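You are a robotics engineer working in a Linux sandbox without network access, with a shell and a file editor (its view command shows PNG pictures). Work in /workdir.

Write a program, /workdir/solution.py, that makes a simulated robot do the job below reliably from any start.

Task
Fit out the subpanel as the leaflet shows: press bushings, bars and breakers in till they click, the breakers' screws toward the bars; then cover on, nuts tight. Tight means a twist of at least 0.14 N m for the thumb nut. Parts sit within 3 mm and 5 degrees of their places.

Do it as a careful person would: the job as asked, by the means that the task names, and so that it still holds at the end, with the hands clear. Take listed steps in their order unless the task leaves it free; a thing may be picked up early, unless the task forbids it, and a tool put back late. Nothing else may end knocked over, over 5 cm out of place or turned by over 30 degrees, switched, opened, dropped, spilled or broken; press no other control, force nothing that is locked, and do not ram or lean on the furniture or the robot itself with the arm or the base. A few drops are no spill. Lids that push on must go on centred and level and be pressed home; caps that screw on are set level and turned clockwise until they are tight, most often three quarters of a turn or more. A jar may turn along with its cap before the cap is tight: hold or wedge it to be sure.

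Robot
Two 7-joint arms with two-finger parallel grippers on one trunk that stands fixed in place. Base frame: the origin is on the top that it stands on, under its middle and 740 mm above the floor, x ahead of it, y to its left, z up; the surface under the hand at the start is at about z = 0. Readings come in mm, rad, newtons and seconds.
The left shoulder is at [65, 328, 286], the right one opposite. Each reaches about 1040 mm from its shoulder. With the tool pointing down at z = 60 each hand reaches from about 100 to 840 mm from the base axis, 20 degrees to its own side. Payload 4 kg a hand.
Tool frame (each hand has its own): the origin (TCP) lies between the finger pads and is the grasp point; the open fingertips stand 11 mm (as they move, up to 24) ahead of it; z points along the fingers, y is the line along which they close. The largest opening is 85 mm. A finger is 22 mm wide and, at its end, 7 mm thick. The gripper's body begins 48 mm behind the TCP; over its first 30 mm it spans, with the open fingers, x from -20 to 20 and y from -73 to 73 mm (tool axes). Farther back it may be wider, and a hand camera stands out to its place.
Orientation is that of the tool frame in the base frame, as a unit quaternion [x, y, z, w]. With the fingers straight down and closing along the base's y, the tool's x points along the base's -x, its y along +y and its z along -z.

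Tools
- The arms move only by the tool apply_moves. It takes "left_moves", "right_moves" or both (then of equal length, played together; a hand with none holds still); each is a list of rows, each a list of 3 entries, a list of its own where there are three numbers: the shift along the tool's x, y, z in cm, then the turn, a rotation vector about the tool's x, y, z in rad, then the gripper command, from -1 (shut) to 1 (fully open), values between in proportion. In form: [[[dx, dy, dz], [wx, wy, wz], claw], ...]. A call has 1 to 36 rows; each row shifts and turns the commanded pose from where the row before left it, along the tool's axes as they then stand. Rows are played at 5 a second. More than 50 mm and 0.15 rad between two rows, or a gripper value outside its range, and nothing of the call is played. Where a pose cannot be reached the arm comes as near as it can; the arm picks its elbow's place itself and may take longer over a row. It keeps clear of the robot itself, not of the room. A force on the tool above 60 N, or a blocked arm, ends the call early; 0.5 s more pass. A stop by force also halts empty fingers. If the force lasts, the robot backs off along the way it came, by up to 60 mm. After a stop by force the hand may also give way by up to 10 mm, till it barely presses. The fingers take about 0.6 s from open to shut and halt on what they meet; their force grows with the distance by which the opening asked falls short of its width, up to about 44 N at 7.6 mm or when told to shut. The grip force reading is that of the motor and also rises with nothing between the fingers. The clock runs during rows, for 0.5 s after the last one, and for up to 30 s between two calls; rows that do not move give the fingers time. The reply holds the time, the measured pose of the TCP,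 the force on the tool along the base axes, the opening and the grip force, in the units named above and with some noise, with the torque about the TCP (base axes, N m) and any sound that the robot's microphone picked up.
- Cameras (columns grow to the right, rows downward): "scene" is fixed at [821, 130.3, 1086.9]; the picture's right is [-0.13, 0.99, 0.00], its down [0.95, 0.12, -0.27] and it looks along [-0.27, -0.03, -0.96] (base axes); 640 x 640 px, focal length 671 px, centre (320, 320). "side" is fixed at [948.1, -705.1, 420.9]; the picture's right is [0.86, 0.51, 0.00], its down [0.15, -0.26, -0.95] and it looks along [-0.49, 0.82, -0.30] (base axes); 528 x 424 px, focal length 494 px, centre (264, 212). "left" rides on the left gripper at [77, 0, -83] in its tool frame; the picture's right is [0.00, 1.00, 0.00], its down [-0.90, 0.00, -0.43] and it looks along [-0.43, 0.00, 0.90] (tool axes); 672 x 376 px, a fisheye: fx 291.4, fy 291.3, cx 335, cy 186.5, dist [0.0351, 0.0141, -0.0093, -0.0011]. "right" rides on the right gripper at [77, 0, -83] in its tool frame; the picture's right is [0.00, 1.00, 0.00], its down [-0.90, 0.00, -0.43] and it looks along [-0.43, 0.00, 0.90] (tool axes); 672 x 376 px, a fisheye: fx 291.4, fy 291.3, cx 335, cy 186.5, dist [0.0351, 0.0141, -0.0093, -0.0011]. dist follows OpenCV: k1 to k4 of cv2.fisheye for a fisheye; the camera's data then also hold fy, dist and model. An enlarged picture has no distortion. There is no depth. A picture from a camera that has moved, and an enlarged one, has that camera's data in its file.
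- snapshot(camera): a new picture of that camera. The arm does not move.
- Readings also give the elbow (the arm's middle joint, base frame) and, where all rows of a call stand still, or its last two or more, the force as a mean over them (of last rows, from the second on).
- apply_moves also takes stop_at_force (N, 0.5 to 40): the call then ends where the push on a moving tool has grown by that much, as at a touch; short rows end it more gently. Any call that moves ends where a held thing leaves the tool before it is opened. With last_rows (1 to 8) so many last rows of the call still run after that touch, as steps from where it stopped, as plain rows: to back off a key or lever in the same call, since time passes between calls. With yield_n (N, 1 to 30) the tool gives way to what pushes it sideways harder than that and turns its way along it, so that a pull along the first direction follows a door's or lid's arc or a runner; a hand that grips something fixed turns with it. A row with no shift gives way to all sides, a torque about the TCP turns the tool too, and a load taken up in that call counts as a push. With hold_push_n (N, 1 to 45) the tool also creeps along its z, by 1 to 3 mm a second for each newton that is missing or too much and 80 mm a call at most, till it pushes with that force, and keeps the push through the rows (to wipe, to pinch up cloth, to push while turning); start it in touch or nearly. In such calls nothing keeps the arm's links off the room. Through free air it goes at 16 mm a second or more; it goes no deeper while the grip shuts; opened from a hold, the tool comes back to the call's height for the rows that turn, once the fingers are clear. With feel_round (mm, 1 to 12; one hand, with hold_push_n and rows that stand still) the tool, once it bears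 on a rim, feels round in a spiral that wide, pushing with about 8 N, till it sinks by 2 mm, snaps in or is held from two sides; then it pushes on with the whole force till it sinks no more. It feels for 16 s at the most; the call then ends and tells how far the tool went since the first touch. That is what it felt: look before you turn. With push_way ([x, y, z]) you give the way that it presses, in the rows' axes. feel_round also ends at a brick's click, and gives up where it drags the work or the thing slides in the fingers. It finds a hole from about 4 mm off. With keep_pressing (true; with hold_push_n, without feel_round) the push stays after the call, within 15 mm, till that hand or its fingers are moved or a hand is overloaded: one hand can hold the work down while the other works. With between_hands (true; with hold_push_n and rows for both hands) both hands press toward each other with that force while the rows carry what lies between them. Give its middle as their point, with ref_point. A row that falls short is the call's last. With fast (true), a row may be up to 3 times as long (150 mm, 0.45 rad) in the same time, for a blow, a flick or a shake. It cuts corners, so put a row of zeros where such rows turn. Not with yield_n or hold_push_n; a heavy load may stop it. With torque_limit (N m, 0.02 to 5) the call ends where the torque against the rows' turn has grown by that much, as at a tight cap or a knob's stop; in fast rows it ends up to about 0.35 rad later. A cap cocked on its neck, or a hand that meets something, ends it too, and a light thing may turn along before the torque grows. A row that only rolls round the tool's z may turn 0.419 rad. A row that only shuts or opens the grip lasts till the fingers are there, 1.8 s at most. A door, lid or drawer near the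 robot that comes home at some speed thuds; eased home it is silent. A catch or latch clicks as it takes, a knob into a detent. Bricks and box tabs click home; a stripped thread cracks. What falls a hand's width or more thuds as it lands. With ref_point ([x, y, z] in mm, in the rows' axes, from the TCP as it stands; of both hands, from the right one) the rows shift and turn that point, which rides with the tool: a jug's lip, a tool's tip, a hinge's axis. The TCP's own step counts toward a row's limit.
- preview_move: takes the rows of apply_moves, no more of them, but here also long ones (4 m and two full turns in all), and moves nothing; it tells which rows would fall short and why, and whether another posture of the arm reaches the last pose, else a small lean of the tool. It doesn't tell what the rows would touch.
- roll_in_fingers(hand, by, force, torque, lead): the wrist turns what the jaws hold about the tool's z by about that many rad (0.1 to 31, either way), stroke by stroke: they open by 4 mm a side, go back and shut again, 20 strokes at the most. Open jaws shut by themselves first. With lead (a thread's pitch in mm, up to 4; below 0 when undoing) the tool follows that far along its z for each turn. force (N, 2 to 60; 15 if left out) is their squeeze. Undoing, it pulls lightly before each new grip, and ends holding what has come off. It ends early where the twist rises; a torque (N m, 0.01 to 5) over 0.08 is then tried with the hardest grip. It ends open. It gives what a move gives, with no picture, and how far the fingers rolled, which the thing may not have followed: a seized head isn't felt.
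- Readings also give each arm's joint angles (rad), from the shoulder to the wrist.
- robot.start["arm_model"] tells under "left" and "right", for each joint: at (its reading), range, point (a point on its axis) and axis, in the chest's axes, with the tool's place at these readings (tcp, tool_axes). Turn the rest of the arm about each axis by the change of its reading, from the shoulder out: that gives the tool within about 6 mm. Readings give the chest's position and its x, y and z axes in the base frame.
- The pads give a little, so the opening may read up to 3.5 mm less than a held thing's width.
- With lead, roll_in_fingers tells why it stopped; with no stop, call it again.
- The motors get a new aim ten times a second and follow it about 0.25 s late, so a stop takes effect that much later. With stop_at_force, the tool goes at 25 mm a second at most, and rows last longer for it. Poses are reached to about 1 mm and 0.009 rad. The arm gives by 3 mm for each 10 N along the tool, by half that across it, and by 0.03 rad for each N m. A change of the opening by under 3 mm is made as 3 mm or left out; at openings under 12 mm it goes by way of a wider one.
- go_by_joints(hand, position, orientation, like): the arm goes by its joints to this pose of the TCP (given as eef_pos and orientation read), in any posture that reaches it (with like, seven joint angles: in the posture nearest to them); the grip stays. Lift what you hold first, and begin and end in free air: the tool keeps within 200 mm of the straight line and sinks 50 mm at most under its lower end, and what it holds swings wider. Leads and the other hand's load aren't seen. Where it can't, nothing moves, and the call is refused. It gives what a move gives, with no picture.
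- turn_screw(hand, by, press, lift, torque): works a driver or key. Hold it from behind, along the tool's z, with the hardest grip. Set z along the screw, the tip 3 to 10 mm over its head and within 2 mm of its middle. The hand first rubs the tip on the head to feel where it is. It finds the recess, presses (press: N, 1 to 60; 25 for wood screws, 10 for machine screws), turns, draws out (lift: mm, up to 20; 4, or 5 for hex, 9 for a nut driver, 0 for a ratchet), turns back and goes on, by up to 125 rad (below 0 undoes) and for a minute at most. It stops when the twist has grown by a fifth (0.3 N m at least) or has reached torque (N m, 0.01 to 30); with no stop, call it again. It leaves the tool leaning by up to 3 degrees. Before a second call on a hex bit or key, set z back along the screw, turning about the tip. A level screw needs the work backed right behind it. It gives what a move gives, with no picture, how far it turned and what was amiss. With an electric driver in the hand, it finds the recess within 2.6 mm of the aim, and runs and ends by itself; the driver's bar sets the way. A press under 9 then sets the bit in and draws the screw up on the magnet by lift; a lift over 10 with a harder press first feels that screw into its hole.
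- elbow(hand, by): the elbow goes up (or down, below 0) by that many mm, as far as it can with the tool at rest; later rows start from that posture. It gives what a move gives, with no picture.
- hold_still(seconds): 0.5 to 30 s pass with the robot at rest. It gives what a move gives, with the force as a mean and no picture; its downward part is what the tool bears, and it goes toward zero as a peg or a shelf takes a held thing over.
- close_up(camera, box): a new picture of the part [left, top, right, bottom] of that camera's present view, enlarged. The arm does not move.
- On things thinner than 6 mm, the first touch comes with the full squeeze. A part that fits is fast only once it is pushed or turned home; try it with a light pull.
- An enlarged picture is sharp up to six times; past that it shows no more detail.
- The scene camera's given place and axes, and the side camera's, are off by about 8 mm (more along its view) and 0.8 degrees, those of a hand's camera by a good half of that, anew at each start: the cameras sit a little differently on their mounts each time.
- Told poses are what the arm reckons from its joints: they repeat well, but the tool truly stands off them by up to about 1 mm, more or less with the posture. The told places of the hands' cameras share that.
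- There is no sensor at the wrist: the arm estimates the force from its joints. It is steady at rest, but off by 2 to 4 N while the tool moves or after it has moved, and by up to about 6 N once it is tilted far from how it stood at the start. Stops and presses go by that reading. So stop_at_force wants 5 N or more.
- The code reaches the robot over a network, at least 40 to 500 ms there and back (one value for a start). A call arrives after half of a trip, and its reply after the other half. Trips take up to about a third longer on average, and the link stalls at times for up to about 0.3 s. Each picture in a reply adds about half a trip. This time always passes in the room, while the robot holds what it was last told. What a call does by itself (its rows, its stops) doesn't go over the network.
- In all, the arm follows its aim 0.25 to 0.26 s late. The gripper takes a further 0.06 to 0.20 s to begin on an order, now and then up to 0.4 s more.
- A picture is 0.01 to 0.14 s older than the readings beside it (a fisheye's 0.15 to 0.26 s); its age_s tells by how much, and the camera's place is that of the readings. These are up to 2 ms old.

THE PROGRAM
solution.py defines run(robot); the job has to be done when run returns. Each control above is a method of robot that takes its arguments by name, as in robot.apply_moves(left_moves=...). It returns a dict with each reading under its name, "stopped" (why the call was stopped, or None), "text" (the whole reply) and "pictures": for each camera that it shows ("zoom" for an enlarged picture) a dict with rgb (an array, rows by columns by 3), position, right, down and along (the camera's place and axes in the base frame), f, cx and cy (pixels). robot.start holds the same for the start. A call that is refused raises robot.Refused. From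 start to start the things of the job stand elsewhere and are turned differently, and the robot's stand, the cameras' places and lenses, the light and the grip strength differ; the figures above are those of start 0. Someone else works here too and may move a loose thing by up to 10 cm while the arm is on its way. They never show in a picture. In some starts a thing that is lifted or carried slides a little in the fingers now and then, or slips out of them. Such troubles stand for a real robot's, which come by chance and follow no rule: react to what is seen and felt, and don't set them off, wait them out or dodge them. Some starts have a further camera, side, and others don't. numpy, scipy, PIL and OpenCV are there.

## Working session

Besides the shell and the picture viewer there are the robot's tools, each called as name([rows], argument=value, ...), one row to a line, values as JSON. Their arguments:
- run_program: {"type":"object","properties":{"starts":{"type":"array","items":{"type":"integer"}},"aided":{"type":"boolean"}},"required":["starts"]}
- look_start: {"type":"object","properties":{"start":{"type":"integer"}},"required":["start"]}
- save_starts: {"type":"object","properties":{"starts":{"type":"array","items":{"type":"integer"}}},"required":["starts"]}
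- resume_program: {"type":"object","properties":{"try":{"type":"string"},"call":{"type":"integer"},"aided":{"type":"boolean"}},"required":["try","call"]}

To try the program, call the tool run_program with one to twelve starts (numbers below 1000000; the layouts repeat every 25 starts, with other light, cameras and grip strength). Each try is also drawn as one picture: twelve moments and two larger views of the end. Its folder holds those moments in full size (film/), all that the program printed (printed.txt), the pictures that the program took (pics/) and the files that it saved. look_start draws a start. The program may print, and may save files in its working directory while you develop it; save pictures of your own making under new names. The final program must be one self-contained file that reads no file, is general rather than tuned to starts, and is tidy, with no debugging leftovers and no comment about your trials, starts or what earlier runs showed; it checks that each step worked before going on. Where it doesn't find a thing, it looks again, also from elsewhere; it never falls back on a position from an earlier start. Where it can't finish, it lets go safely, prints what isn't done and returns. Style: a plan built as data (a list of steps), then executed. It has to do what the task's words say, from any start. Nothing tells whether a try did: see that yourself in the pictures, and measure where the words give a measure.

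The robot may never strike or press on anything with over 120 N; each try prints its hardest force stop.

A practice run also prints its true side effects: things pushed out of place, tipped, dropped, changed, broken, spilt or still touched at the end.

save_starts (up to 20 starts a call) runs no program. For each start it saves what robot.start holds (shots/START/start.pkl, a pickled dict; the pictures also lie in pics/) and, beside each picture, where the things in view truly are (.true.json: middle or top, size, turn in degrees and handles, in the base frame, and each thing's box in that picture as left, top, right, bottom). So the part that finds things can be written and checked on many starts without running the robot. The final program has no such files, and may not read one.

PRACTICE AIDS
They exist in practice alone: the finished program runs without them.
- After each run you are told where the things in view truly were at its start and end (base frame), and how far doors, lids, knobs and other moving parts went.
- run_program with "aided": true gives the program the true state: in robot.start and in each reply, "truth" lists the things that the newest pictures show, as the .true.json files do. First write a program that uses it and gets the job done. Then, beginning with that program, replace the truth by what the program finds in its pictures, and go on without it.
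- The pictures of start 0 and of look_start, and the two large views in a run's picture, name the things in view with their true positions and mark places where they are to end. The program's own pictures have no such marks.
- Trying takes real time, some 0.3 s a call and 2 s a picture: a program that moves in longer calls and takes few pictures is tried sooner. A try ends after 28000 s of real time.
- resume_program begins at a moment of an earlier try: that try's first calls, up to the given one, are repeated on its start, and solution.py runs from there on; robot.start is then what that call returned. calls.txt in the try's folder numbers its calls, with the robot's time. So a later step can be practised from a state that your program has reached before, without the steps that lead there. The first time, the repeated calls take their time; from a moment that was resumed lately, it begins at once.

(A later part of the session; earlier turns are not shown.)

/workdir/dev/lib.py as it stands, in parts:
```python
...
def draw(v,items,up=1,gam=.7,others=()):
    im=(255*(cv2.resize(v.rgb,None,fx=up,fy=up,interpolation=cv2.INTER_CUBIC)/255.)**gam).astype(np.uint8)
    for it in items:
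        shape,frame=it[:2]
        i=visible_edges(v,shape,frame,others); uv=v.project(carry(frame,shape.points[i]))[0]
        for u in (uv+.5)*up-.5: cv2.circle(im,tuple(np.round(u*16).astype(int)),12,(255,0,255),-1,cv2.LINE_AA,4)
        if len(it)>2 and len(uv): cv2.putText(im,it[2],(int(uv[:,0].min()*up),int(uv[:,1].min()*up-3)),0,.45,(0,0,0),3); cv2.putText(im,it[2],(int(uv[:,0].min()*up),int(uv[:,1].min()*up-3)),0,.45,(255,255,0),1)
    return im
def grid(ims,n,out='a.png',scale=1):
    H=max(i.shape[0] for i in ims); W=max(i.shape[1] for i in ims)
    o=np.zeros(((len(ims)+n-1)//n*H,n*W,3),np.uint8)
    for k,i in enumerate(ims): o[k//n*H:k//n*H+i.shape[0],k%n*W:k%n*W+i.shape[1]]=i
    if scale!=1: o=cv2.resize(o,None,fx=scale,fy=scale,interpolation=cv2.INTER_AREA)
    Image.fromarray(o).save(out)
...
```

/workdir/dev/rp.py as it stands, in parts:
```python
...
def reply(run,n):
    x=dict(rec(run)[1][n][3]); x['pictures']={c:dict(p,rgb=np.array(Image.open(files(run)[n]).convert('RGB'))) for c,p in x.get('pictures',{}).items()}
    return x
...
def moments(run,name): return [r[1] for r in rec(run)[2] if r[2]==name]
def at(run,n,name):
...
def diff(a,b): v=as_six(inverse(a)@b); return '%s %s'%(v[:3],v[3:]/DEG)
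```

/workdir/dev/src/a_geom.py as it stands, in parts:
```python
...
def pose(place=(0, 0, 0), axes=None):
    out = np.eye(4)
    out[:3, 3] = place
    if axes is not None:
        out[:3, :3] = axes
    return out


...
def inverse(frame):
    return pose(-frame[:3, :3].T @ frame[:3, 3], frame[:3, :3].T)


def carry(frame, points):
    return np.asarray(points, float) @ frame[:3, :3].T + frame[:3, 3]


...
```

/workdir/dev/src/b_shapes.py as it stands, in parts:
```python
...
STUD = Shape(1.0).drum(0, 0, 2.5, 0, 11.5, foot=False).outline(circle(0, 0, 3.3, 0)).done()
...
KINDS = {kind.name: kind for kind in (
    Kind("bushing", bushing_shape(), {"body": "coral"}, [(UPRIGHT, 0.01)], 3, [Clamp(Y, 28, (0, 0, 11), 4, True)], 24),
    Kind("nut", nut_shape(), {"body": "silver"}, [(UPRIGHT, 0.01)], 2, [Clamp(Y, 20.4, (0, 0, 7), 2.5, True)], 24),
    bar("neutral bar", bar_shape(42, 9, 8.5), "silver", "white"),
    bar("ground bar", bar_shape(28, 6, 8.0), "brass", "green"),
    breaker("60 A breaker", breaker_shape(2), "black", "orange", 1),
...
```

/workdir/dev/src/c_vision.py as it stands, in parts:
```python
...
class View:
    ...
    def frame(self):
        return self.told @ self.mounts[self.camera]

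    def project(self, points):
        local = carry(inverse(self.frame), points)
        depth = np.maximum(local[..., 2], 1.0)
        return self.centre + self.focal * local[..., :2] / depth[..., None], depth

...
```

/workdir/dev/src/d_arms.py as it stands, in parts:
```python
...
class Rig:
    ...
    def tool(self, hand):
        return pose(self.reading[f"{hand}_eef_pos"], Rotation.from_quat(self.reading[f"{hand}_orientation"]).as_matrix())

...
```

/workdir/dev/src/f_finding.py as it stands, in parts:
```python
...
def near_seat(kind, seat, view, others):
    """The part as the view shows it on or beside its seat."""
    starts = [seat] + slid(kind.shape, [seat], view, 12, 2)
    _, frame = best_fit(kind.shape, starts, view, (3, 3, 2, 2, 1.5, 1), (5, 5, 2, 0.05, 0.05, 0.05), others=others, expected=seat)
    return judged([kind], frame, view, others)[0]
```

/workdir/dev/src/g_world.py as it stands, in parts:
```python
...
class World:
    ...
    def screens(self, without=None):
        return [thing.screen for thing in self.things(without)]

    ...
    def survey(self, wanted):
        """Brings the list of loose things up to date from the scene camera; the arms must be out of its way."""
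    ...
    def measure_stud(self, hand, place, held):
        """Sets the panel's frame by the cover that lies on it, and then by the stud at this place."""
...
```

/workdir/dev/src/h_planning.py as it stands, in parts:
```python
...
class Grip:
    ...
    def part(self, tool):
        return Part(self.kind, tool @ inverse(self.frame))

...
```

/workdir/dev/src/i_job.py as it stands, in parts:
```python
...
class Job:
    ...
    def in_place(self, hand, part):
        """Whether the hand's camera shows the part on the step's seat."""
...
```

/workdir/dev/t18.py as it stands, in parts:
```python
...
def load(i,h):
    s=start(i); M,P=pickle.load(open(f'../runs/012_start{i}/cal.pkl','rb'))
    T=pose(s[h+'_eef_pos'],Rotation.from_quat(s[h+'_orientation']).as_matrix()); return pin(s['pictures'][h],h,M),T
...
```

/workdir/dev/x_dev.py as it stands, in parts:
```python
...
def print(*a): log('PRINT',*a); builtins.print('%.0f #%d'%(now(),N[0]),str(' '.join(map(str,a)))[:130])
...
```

View /workdir/dev/a.png

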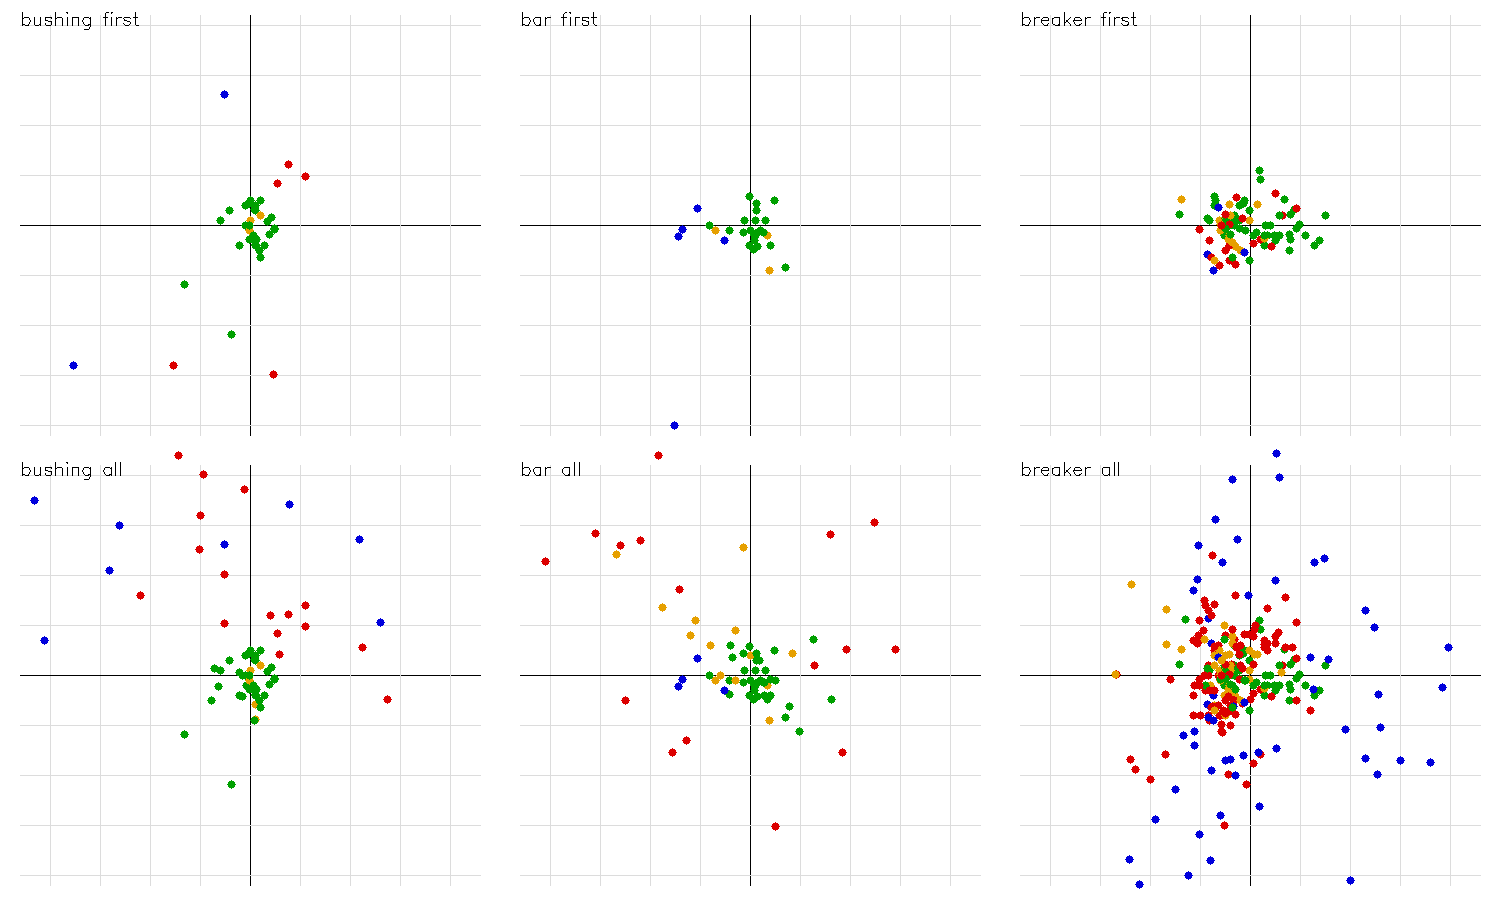

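```bash
cd /workdir/dev; cat > t29.py <<'E'
from lib import *
np.set_printoptions(precision=1)
rows=pickle.load(open('touch.pkl','rb'))
for k in ('breaker','bar'):
  for r in rows[k]:
    if r[2]==0 and r[0][0]=='1' and r[0][1:] in ('8','10','11','19','21','3'): print(r[0],r[1],r[8][-6:],'stop',r[3],'aim',r[4],'cam%+.0f'%r[5][0],'moved',r[6][:2])
E
OMP_NUM_THREADS=1 python t29.py | head -60; sed -n '/=== 20 A breaker in slot 3/,/=== 15 A/p' ../runs/021_start10/log.txt | cut -c1-150 | sed 's/stopped in row.*/touch/' | grep -A14 measure_panel | head -16
```

```text
13 l slot 1 stop [-0.7  0.4  1.7] aim [-0.1  0.7  0.6] cam+1 moved [-0. -0.]
13 l slot 3 stop [-0.3 -0.8  3.9] aim [ 0.9 -0.3  0.2] cam+1 moved [-0.8  0.1]
13 l slot 4 stop [ 0.8 -0.3  1.3] aim [ 0.2 -0.1  0.3] cam-1 moved [0.3 0.6]
13 l slot 5 stop [-0.4  0.4  3.6] aim [-0.8  0.2  0.3] cam+1 moved [0.5 0.3]
13 l slot 6 stop [ 0.2 -0.3  3.8] aim [-1.2  1.3 -1.9] cam+1 moved [ 0.1 -0.8]
13 r slot 7 stop [1.  0.  1.5] aim [0.1 0.5 0.4] cam-1 moved [0.2 0.1]
13 r slot 8 stop [ 0.8 -0.2  1.8] aim [-0.1 -0.1  1.3] cam-1 moved [0. 0.]
18 r slot 1 stop [ 0.6 -0.2  1.4] aim [-0.8 -0.5  0.3] cam-1 moved [0.4 0.8]
18 l slot 3 stop [-0.4 -0.2  3.4] aim [-0.7 -0.1  0.1] cam+1 moved [-0.1 -0.2]
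18 l slot 4 stop [-0.7 -0.9  5.6] aim [-0.9 -0.8  0.8] cam+1 moved [0.1 0.5]
18 l slot 5 stop [-0.4 -0.4  3.8] aim [ 0.1 -0.2 -1.1] cam+1 moved [0. 0.]
18 l slot 6 stop [-0.8 -0.3  3.9] aim [-0.   0.1 -0.2] cam+1 moved [-0.1 -0.6]
18 r slot 7 stop [0.6 0.2 1.6] aim [-0.8 -0.1  0.2] cam-1 moved [0.3 0. ]
18 l slot 8 stop [-0.5  0.1  2. ] aim [-0.9  0.1 -0.2] cam+1 moved [0.1 0.4]
110 l slot 1 stop [-0.6 -0.1  2.8] aim [ 0.1 -0.3  0.5] cam+1 moved [-0.   0.3]
110 l slot 3 stop [-0.2 -0.5  4.1] aim [ 1.4 -0.4 -1.1] cam+1 moved [-0.6  0. ]
110 l slot 4 stop [-0.5 -0.5  4.6] aim [-0.5  0.1  0.7] cam+1 moved [-0.   0.1]
110 l slot 5 stop [-0.4  0.2  3. ] aim [0.3 0.1 0.1] cam+1 moved [ 0.2 -0.5]
110 l slot 6 stop [-0.2 -0.5  3.6] aim [-0.1  0.1 -0.5] cam+1 moved [ 0.3 -0.7]
110 r slot 7 stop [ 1.1 -0.2  1.2] aim [0.8 0.2 0.1] cam-1 moved [-0.1  0. ]
110 r slot 8 stop [1.5 0.2 1.6] aim [0.4 0.9 0.5] cam-1 moved [ 0.6 -0.7]
111 r slot 1 stop [-0.5  0.1  3.1] aim [-0.5 -0.2  2.8] cam+1 moved [-0.8  0.1]
111 l slot 3 stop [-0.6  0.4  6.1] aim [0.7 0.1 2.6] cam+1 moved [-0.5 -0.8]
111 l slot 4 stop [ 0.3 -0.3  2.8] aim [0.8 0.1 1.3] cam+1 moved [-0.4  0.1]
111 l slot 5 stop [-0.1 -0.6  5.8] aim [1.4 0.2 2.5] cam+1 moved [-0.5  0.6]
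111 l slot 6 stop [-0.4 -0.7  3.7] aim [ 0.6 -0.2 -0.1] cam+1 moved [-0. -0.]
111 r slot 7 stop [ 0.1 -0.2  1.6] aim [-1.4 -0.1  0.7] cam+1 moved [0.3 0.1]
111 r slot 8 stop [-0.5  0.1  2. ] aim [-1.3 -0.8  1.3] cam+1 moved [-0.1  0.1]
119 r slot 1 stop [0.5 0.6 4. ] aim [-0.5  0.   1.1] cam+1 moved [0.3 0.4]
119 l slot 3 stop [0.9 0.3 3.9] aim [0.8 0.6 0.1] cam+1 moved [0.4 0.4]
119 l slot 4 stop [-0.7  0.6  2.1] aim [ 0.7  0.5 -0. ] cam+1 moved [-0.5 -0.1]
119 r slot 5 stop [-0.4 -0.3  3.5] aim [ 0.  -0.   0.6] cam+1 moved [ 0.1 -0.2]
119 l slot 6 stop [-0.5  0.2  3.9] aim [-0.7  0.3  0.3] cam+1 moved [0.4 0.4]
119 r slot 7 stop [ 0.9 -0.1  2. ] aim [ 0.2 -0.5  2. ] cam+1 moved [-0.1  0.5]
119 r slot 8 stop [-0.8 -0.6  5.4] aim [-0.8 -0.2  2.4] cam+1 moved [ 0.2 -0.5]
121 l slot 1 stop [-0.8  0.1  1.6] aim [-0.4  0.6  0.6] cam+1 moved [-0.1  0.5]
121 l slot 3 stop [-0.4 -0.6  1.5] aim [-0.4 -0.1  0.6] cam+1 moved [ 0.3 -0.8]
121 l slot 4 stop [-0.4 -0.4  3.7] aim [ 0.2 -0.   0.4] cam+1 moved [ 0.4 -0.2]
121 r slot 5 stop [ 0.4 -0.4  5. ] aim [-0.4 -0.1 -0.2] cam+1 moved [0.3 0.3]
121 r slot 6 stop [-0.5 -0.1  1.4] aim [-0.5  0.1  0.4] cam+1 moved [-0.1 -0.3]
121 r slot 7 stop [-0.6 -0.   4.4] aim [-0.7 -0.   1.1] cam+1 moved [-0.4 -0.6]
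121 r slot 8 stop [-0.7 -0.7  3.6] aim [-0.9 -0.8  0.4] cam+1 moved [0.1 0.5]
13 r al bar stop [-0.7 -0.1  2.6] aim [-0.8  0.5 -1.7] cam+1 moved [ 0.8 -1. ]
13 r nd bar stop [ 0.2 -0.1  1.9] aim [-0.3  0.4 -1.7] cam+1 moved [ 0.9 -0.8]
18 r al bar stop [ 0.4 -0.9  2.3] aim [ 0.1 -0.3 -2. ] cam-1 moved [ 0.  -0.4]
18 r nd bar stop [ 0.1 -0.3  1.8] aim [ 0.2 -0.  -0.4] cam-1 moved [-0.2  0.2]
110 l al bar stop [ 0.  -0.1  1.5] aim [ 0.5 -0.  -1.2] cam+1 moved [-0.5  0. ]
110 r nd bar stop [0.1 0.1 2. ] aim [ 0.6  0.4 -0.9] cam-1 moved [-0.6  0.1]
111 l al bar stop [ 0.7 -0.8 -0.1] aim [ 1.  -0.5 -4.1] cam+1 moved [ 0.1 -0. ]
111 r nd bar stop [0.1 0.3 1.7] aim [-0.8  0.2 -1.9] cam+1 moved [1.  0.3]
119 r al bar stop [ 0.1 -0.4  1.6] aim [-0.5  0.2 -0.5] cam+1 moved [ 0.1 -0.5]
119 r nd bar stop [0.5 0.5 1.3] aim [-1.   0.3 -1.6] cam+1 moved [ 1.3 -0.3]
121 r al bar stop [-1.1  0.3  6.9] aim [-2.3  0.2  3.9] cam+1 moved [0.9 0.4]
121 r nd bar stop [-1.3 -0.1  6. ] aim [-2.7  0.1  3.2] cam+1 moved [-0.4 -0.2]
@261 measure_panel cpu0 [-1.7 -0.2 -0.2] [-0.1 -0.1 -0.1]
  #263 568 l apply n1  [436.1 -85.4 163. ] F [ 1.4  0.3 -0.5] w 44.1 
  #264 572 l apply n12 {'stop_at_force': 10} [434.9 -84.8 104.3] F [ 2.6  0.3 -0.4] w 44.1 
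  #265 573 l apply n1  [435.7 -87.5 104.4] F [ 1.8 -0.7 -0.4] w 44.1 
  #266 575 l apply n8 {'stop_at_force': 7} [435.7 -88.1  96.9] F [1.5 1.5 1.6] w 44.1 touch
@265 lower cpu0 5.1
  #267 577 l apply n1  [436.2 -87.4  99.6] F [2.1 0.6 0.2] w 44.1 
  #268 578 l apply n1  [436.6 -86.  100.4] F [2.9 0.7 0.1] w 44.1 
  #269 580 l apply n6 {'stop_at_force': 7} [435.9 -86.7  98. ] F [ 4.3 -0.9 -0.5] w 44.1 touch
@268 lower cpu0 6.2
  #270 581 l apply n1  [436.1 -85.6 100.1] F [ 2.6  0.9 -0.8] w 44.1 
  #271 582 l apply n1  [436.5 -88.7  99.9] F [ 2.1  0.8 -0.7] w 44.1 
  #272 584 l apply n7 {'stop_at_force': 7} [436.  -88.5  97.7] F [2.5 1.3 0.4] w 44.1 touch
@271 lower cpu0 5.9
  #273 586 l apply n1  [436.5 -88.6 100.2] F [ 2.1  1.9 -0.3] w 44.1 
```

```bash
cd /workdir/dev; for s in 3 8 10 11 18 19 21; do grep -h "measure_stud\|in_place\|examine.*nut" ../runs/021_start$s/log.txt | grep -A9 "examine.*nut" | head -6 | cut -d' ' -f2,4- | tr '\n' ';'; echo; done; grep -B3 -A2 "passed its limit" ../runs/021_start11/log.txt | cut -c1-170; cat > t30.py <<'E'
from rp import *
ims=[]
for run in ('021_start3','021_start8','021_start19'):
    n=moments(run,'measure_stud')[0]; j=at(run,n,'measure_stud'); h=j.args[0]; held=[j.held[h].part(j.rig.tool(h)).screen]; j.world.measure_stud(h,j.step.place,held)
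    ims.append(draw(j.views[1],[(STUD,j.world.panel@pose(j.step.place))],others=held))
    n=[m for m in moments(run,'in_place') if m>n][0]; j=at(run,n,'in_place'); print(j.in_place(*j.args),j.args[1].frame[:3,3]); seat=j.world.panel@j.step.seat
    s=near_seat(KINDS['nut'],seat,j.views[0],j.world.screens(j.args[1])[1:]); print(s.score,diff(seat,s.frame)); ims.append(draw(j.views[0],[(s.kind.shape,s.frame)]))
grid([cv2.resize(i,(400,400)) for i in ims[0::2]+ims[1::2]],3)
E
OMP_NUM_THREADS=1 python t30.py
```

```text
examine s0.87 nut [0.8 1.  0.2] [-0.1  0.1  0. ];measure_stud [0.1 0.9 0.2] [ 0.3  0.1 -0.1];in_place False [-2.3  3.3 -0.8] [ 0.1  0.9 -0. ];examine s0.64 nut [-0.4 -0.1  0. ] [ 0.   0.5 -0. ];measure_stud [-0.8  1.9 -0. ] [0.3 0.1 0.5];examine s0.66 nut [ 0.2 -0.   0.2] [-0.   0.7  0. ];
examine s0.84 nut [ 0.4 -1.1 -1.2] [ 0.1  0.2 -0. ];measure_stud [ 0.2  1.9 -0. ] [-0.1  0.2 -0.5];in_place True [-0.4  1.2 -0.2] [ 0.5 -0.6 -0.1];examine s0.51 nut [-0.7 -0.2  0.7] [-0.   0.6  0. ];measure_stud [ 0.8  1.3 -0.3] [-0.1  0.2 -0.3];in_place True [-0.6 -0.2 -0.5] [-0.5  0.7 -0. ];
examine s0.83 nut [ 0.1  0.3 -0.4] [-0.   0.1  0. ];measure_stud [-1.4  0.3 -1.2] [-0.  -0.1  0. ];in_place True [ 0.5 -1.2  0.2] [ 0.6  0.6 -0.1];examine s0.81 nut [ 0.8 -0.2  0.1] [ 0.1  0.6 -0. ];measure_stud [-0.6  0.5 -1.2] [-0.  -0.1  0.2];in_place True [-1.4 -2.6 -0.1] [ 0.6  0.1 -0.1];
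examine s0.78 nut [-0.3  0.4  0.2] [-0.   0.4  0. ];measure_stud [-1.4 -0.3 -1.1] [ 0.  -0.2 -0.3];in_place True [0.7 0.3 0. ] [-0.3 -0.1 -0. ];examine s0.58 nut [-0.3  0.2 -0.3] [-0.   0.5  0. ];measure_stud [-1.7  0.3 -0.2] [ 0.  -0.2 -0.1];in_place True [ 1.2 -0.  -0.3] [-0.2 -0.7  0.1];
examine s0.86 nut [ 0.4 -0.6 -1.1] [ 0.   0.1 -0. ];measure_stud [ 2.5 -0.6 -0.8] [-0.   0.2  0.1];in_place True [-1.4  1.3 -0.2] [ 0.3  0.1 -0.1];examine s0.82 nut [ 0.3 -0.8 -0.7] [ 0.1  0.2 -0. ];measure_stud [ 2.1  0.1 -1.4] [-0.   0.2  0.2];in_place True [-1.7  0.4 -0.2] [-0.   0.4  0. ];
examine s0.85 nut [-0.1 -0.1 -0. ] [-0.   0.3  0. ];measure_stud [ 0.3 -0.1 -0.9] [-0.1  0.  -0. ];in_place True [-2.5  0.3 -0.1] [ 0.5  0.1 -0.1];examine s0.58 nut [1.2 0.4 0.8] [-0. -0. -0.];measure_stud [ 0.1  2.1 -1.3] [-0.1  0.  -0.1];in_place True [-1.  -0.5 -0.4] [-0.3 -0.9  0. ];
examine s0.80 nut [ 0.7 -0.3 -0.8] [ 0.   0.6 -0. ];measure_stud [-0.4  0.3 -1.2] [-0.1  0.   0. ];in_place True [-0.5  0.6  0.3] [ 0.  -0.   0.1];examine s0.62 nut [-0.3 -0.9 -0.8] [ 0.1  0.2 -0. ];measure_stud [-0.7  0.5 -1.7] [-0.  0.  0.];in_place True [-0.5  0.1 -0.3] [-0.3 -0.3  0. ];
  #472 680 l apply n4 {'hold_push_n': 15} [423.8  21.1  96.6] F [-4.9  2.  13.8] w 44.0 
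  #473 682 l apply n4 {'hold_push_n': 25} [423.7  21.1  96.4] F [-6.9  3.7 24.1] w 44.0 
  #474 683 l apply n4 {'hold_push_n': 35} [423.7  21.2  96.3] F [-9.4  6.  34. ] w 44.0 
  #475 685 l apply n4 {'hold_push_n': 45} [423.4  21.4  90.9] F [-0.1  0.1  0.8] w 44.0 heard: snap | stopped in row 4 (left hand): the force on the tool passed its limit
  #476 686 l apply n1  [423.6  21.5  90.8] F [ 0.7  0.  -0.5] w 54.0 
@475 let_go cpu0 off [-1.6 -0.2 
False [350.1 157.6  71.8]
0.7703432859514167 [-2.3  3.3 -0.8] [ 0.1  0.9 -0. ]
True [349.8  58.8  71.3]
0.7022431341979868 [-0.4  1.2 -0.2] [ 0.5 -0.6 -0.1]
True [464.5 179.7  70.8]
0.7298404013704163 [-2.5  0.3 -0.1] [ 0.5  0.1 -0.1]
```

View /workdir/dev/a.png

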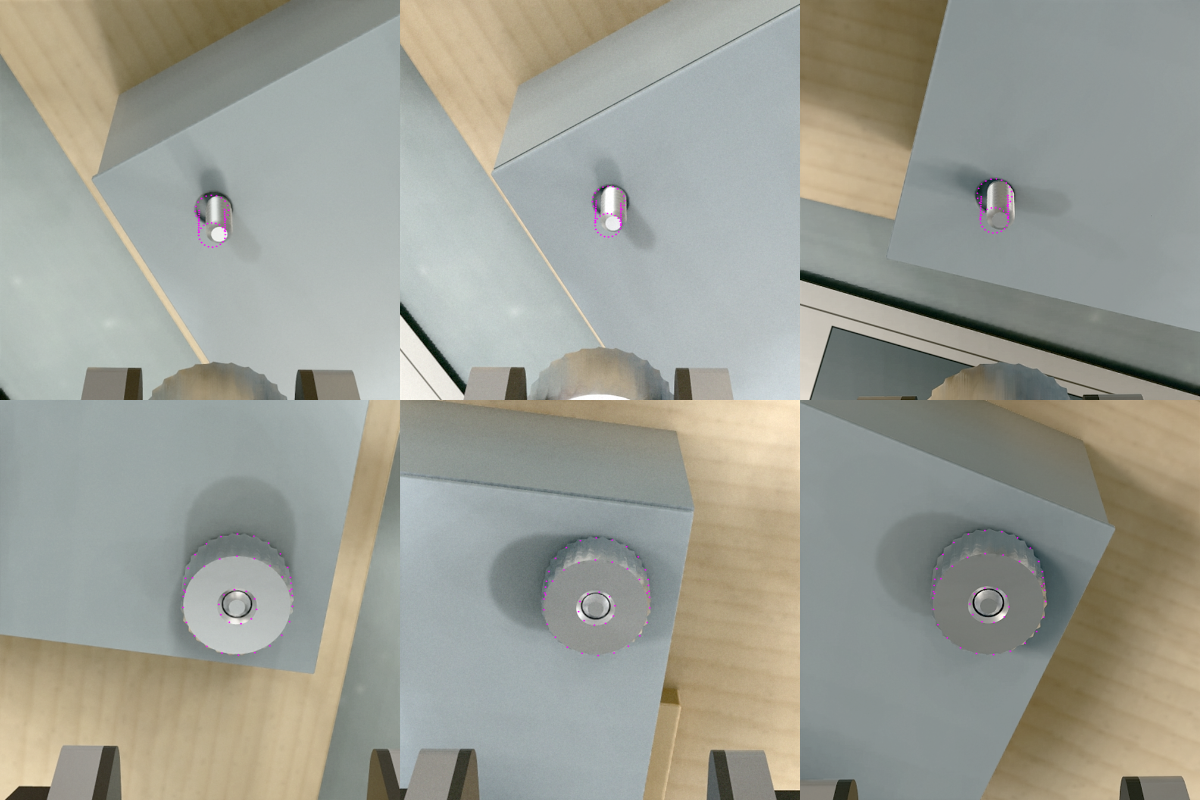

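```bash
cd /workdir/dev; cat > t31.py <<'E'
from rp import *
ims=[]
for run,n0 in (('021_start15',195),('021_start20',540),('021_start2',500)):
    ns=[m for m in moments(run,'survey') if m>=n0]; j=at(run,ns[0],'survey'); 
    try: j.world.survey(j.step.kind)
    except Exception as e: print('err',e)
    W=j.world
    for p in W.loose:
        f=inverse(W.bench)@p.frame; print(run[4:],p.kind.name,carry(inverse(W.bench),p.middle),f[2,:3],'%.2f'%p.score) if p.kind is j.step.kind or run=='021_start2' else 0
    tgt=[p.middle for p in W.loose if p.kind is j.step.kind] or [np.array([686,339,21.])]
    v=min(j.views,key=lambda v:np.abs(v.project(tgt[0])[0]-v.size/2).max()); ims.append(cv2.resize(draw(v,[(p.kind.shape,p.frame) for p in W.loose]),(520,520)))
    print([ (t['name'],t['centre'],t['tilt']) for t in reply(run,ns[0]+1)['truth'] if np.linalg.norm(t['centre']-tgt[0])<30])
grid(ims,3)
E
OMP_NUM_THREADS=1 python t31.py
```

```text
start15 ground bar [-103.3 -107.3   13.4] [-0.1  0.4  0.9] 0.44
[]
start20 15 A breaker [253.2 244.   10.1] [ 0.9 -0.3  0.1] 0.46
[]
start2 cover [-252.1  -20.5   22.7] [-0.  0.  1.] 0.82
start2 15 A breaker [382.6 -57.8   6.5] [ 1.  -0.2  0. ] 0.80
start2 nut [  60.  -150.9    5.5] [-0. -0.  1.] 0.68
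start2 nut [   6.  -134.9    5.5] [-0. -0.  1.] 0.63
start2 leaflet [  0.2 240.  119.4] [-0.   0.8  0.5] 0.55
start2 tray [447.3 133.3  -0.9] [ 0. -0.  1.] 0.43
[('grey single breaker', [686.0, 339.0, 21.0], 114)]
```

View /workdir/dev/a.png

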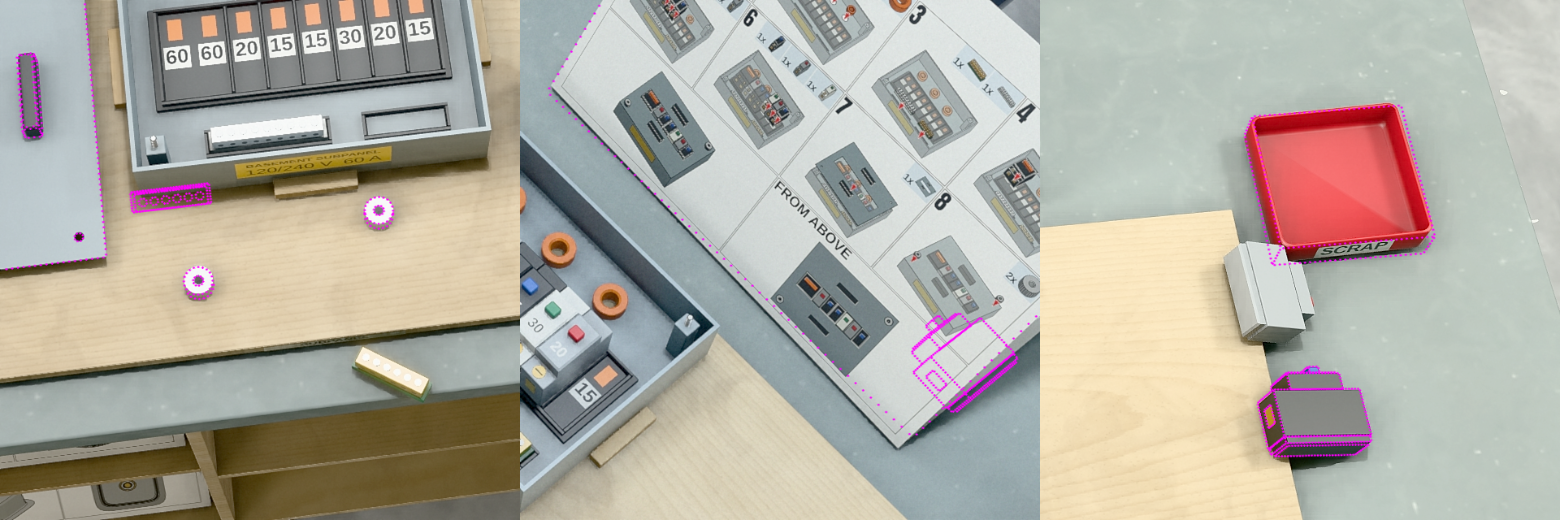

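```bash
cd /workdir
cat runs/02[01]*/log.txt | grep "inspect cpu" | sed -E 's/.*cpu[0-9]+ (.{4}).* s(0\.[0-9]+) .*/\1 \2/' | awk '{k=$1; a[k]=a[k]" "$NF} END{for(k in a) print k, a[k]}' | python -c "
import sys,numpy as np
for l in sys.stdin:
    k,*v=l.split(); v=np.sort(np.array(v,float)); print(k,len(v),v[:5],np.median(v))"
cat runs/02[01]*/log.txt | grep "examine cpu" | awk '{print $5, substr($4,2)}' | awk '{a[$1]=a[$1]" "$2} END{for(k in a) print k, a[k]}' | python -c "
import sys,numpy as np
for l in sys.stdin:
    k,*v=l.split(); v=np.sort(np.array(v,float)); print('ex',k,len(v),v[:5],np.median(v))"
```

```text
nut 25 [0.39 0.41 0.48 0.51 0.59] 0.78
cove 12 [0.78 0.78 0.79 0.81 0.81] 0.815
bush 58 [0.4  0.49 0.5  0.55 0.68] 0.84
20 35 [0.53 0.55 0.57 0.58 0.59] 0.7
30 15 [0.67 0.68 0.7  0.71 0.71] 0.72
grou 17 [0.61 0.68 0.69 0.77 0.8 ] 0.87
15 47 [0.35 0.48 0.48 0.54 0.6 ] 0.71
60 15 [0.41 0.44 0.53 0.62 0.66] 0.69
neut 15 [0.75 0.75 0.75 0.76 0.77] 0.81
ex neutral 26 [0.74 0.74 0.75 0.75 0.75] 0.785
ex ground 29 [0.82 0.82 0.82 0.82 0.82] 0.84
ex bushing 54 [0.45 0.47 0.48 0.48 0.5 ] 0.545
ex nut 16 [0.51 0.58 0.58 0.62 0.64] 0.79
ex 20 50 [0.58 0.62 0.62 0.63 0.64] 0.73
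ex 30 19 [0.59 0.59 0.6  0.61 0.61] 0.63
ex cover 12 [0.79 0.81 0.82 0.83 0.84] 0.875
ex 15 58 [0.35 0.46 0.47 0.48 0.48] 0.69
ex 60 18 [0.51 0.52 0.57 0.57 0.59] 0.635
```

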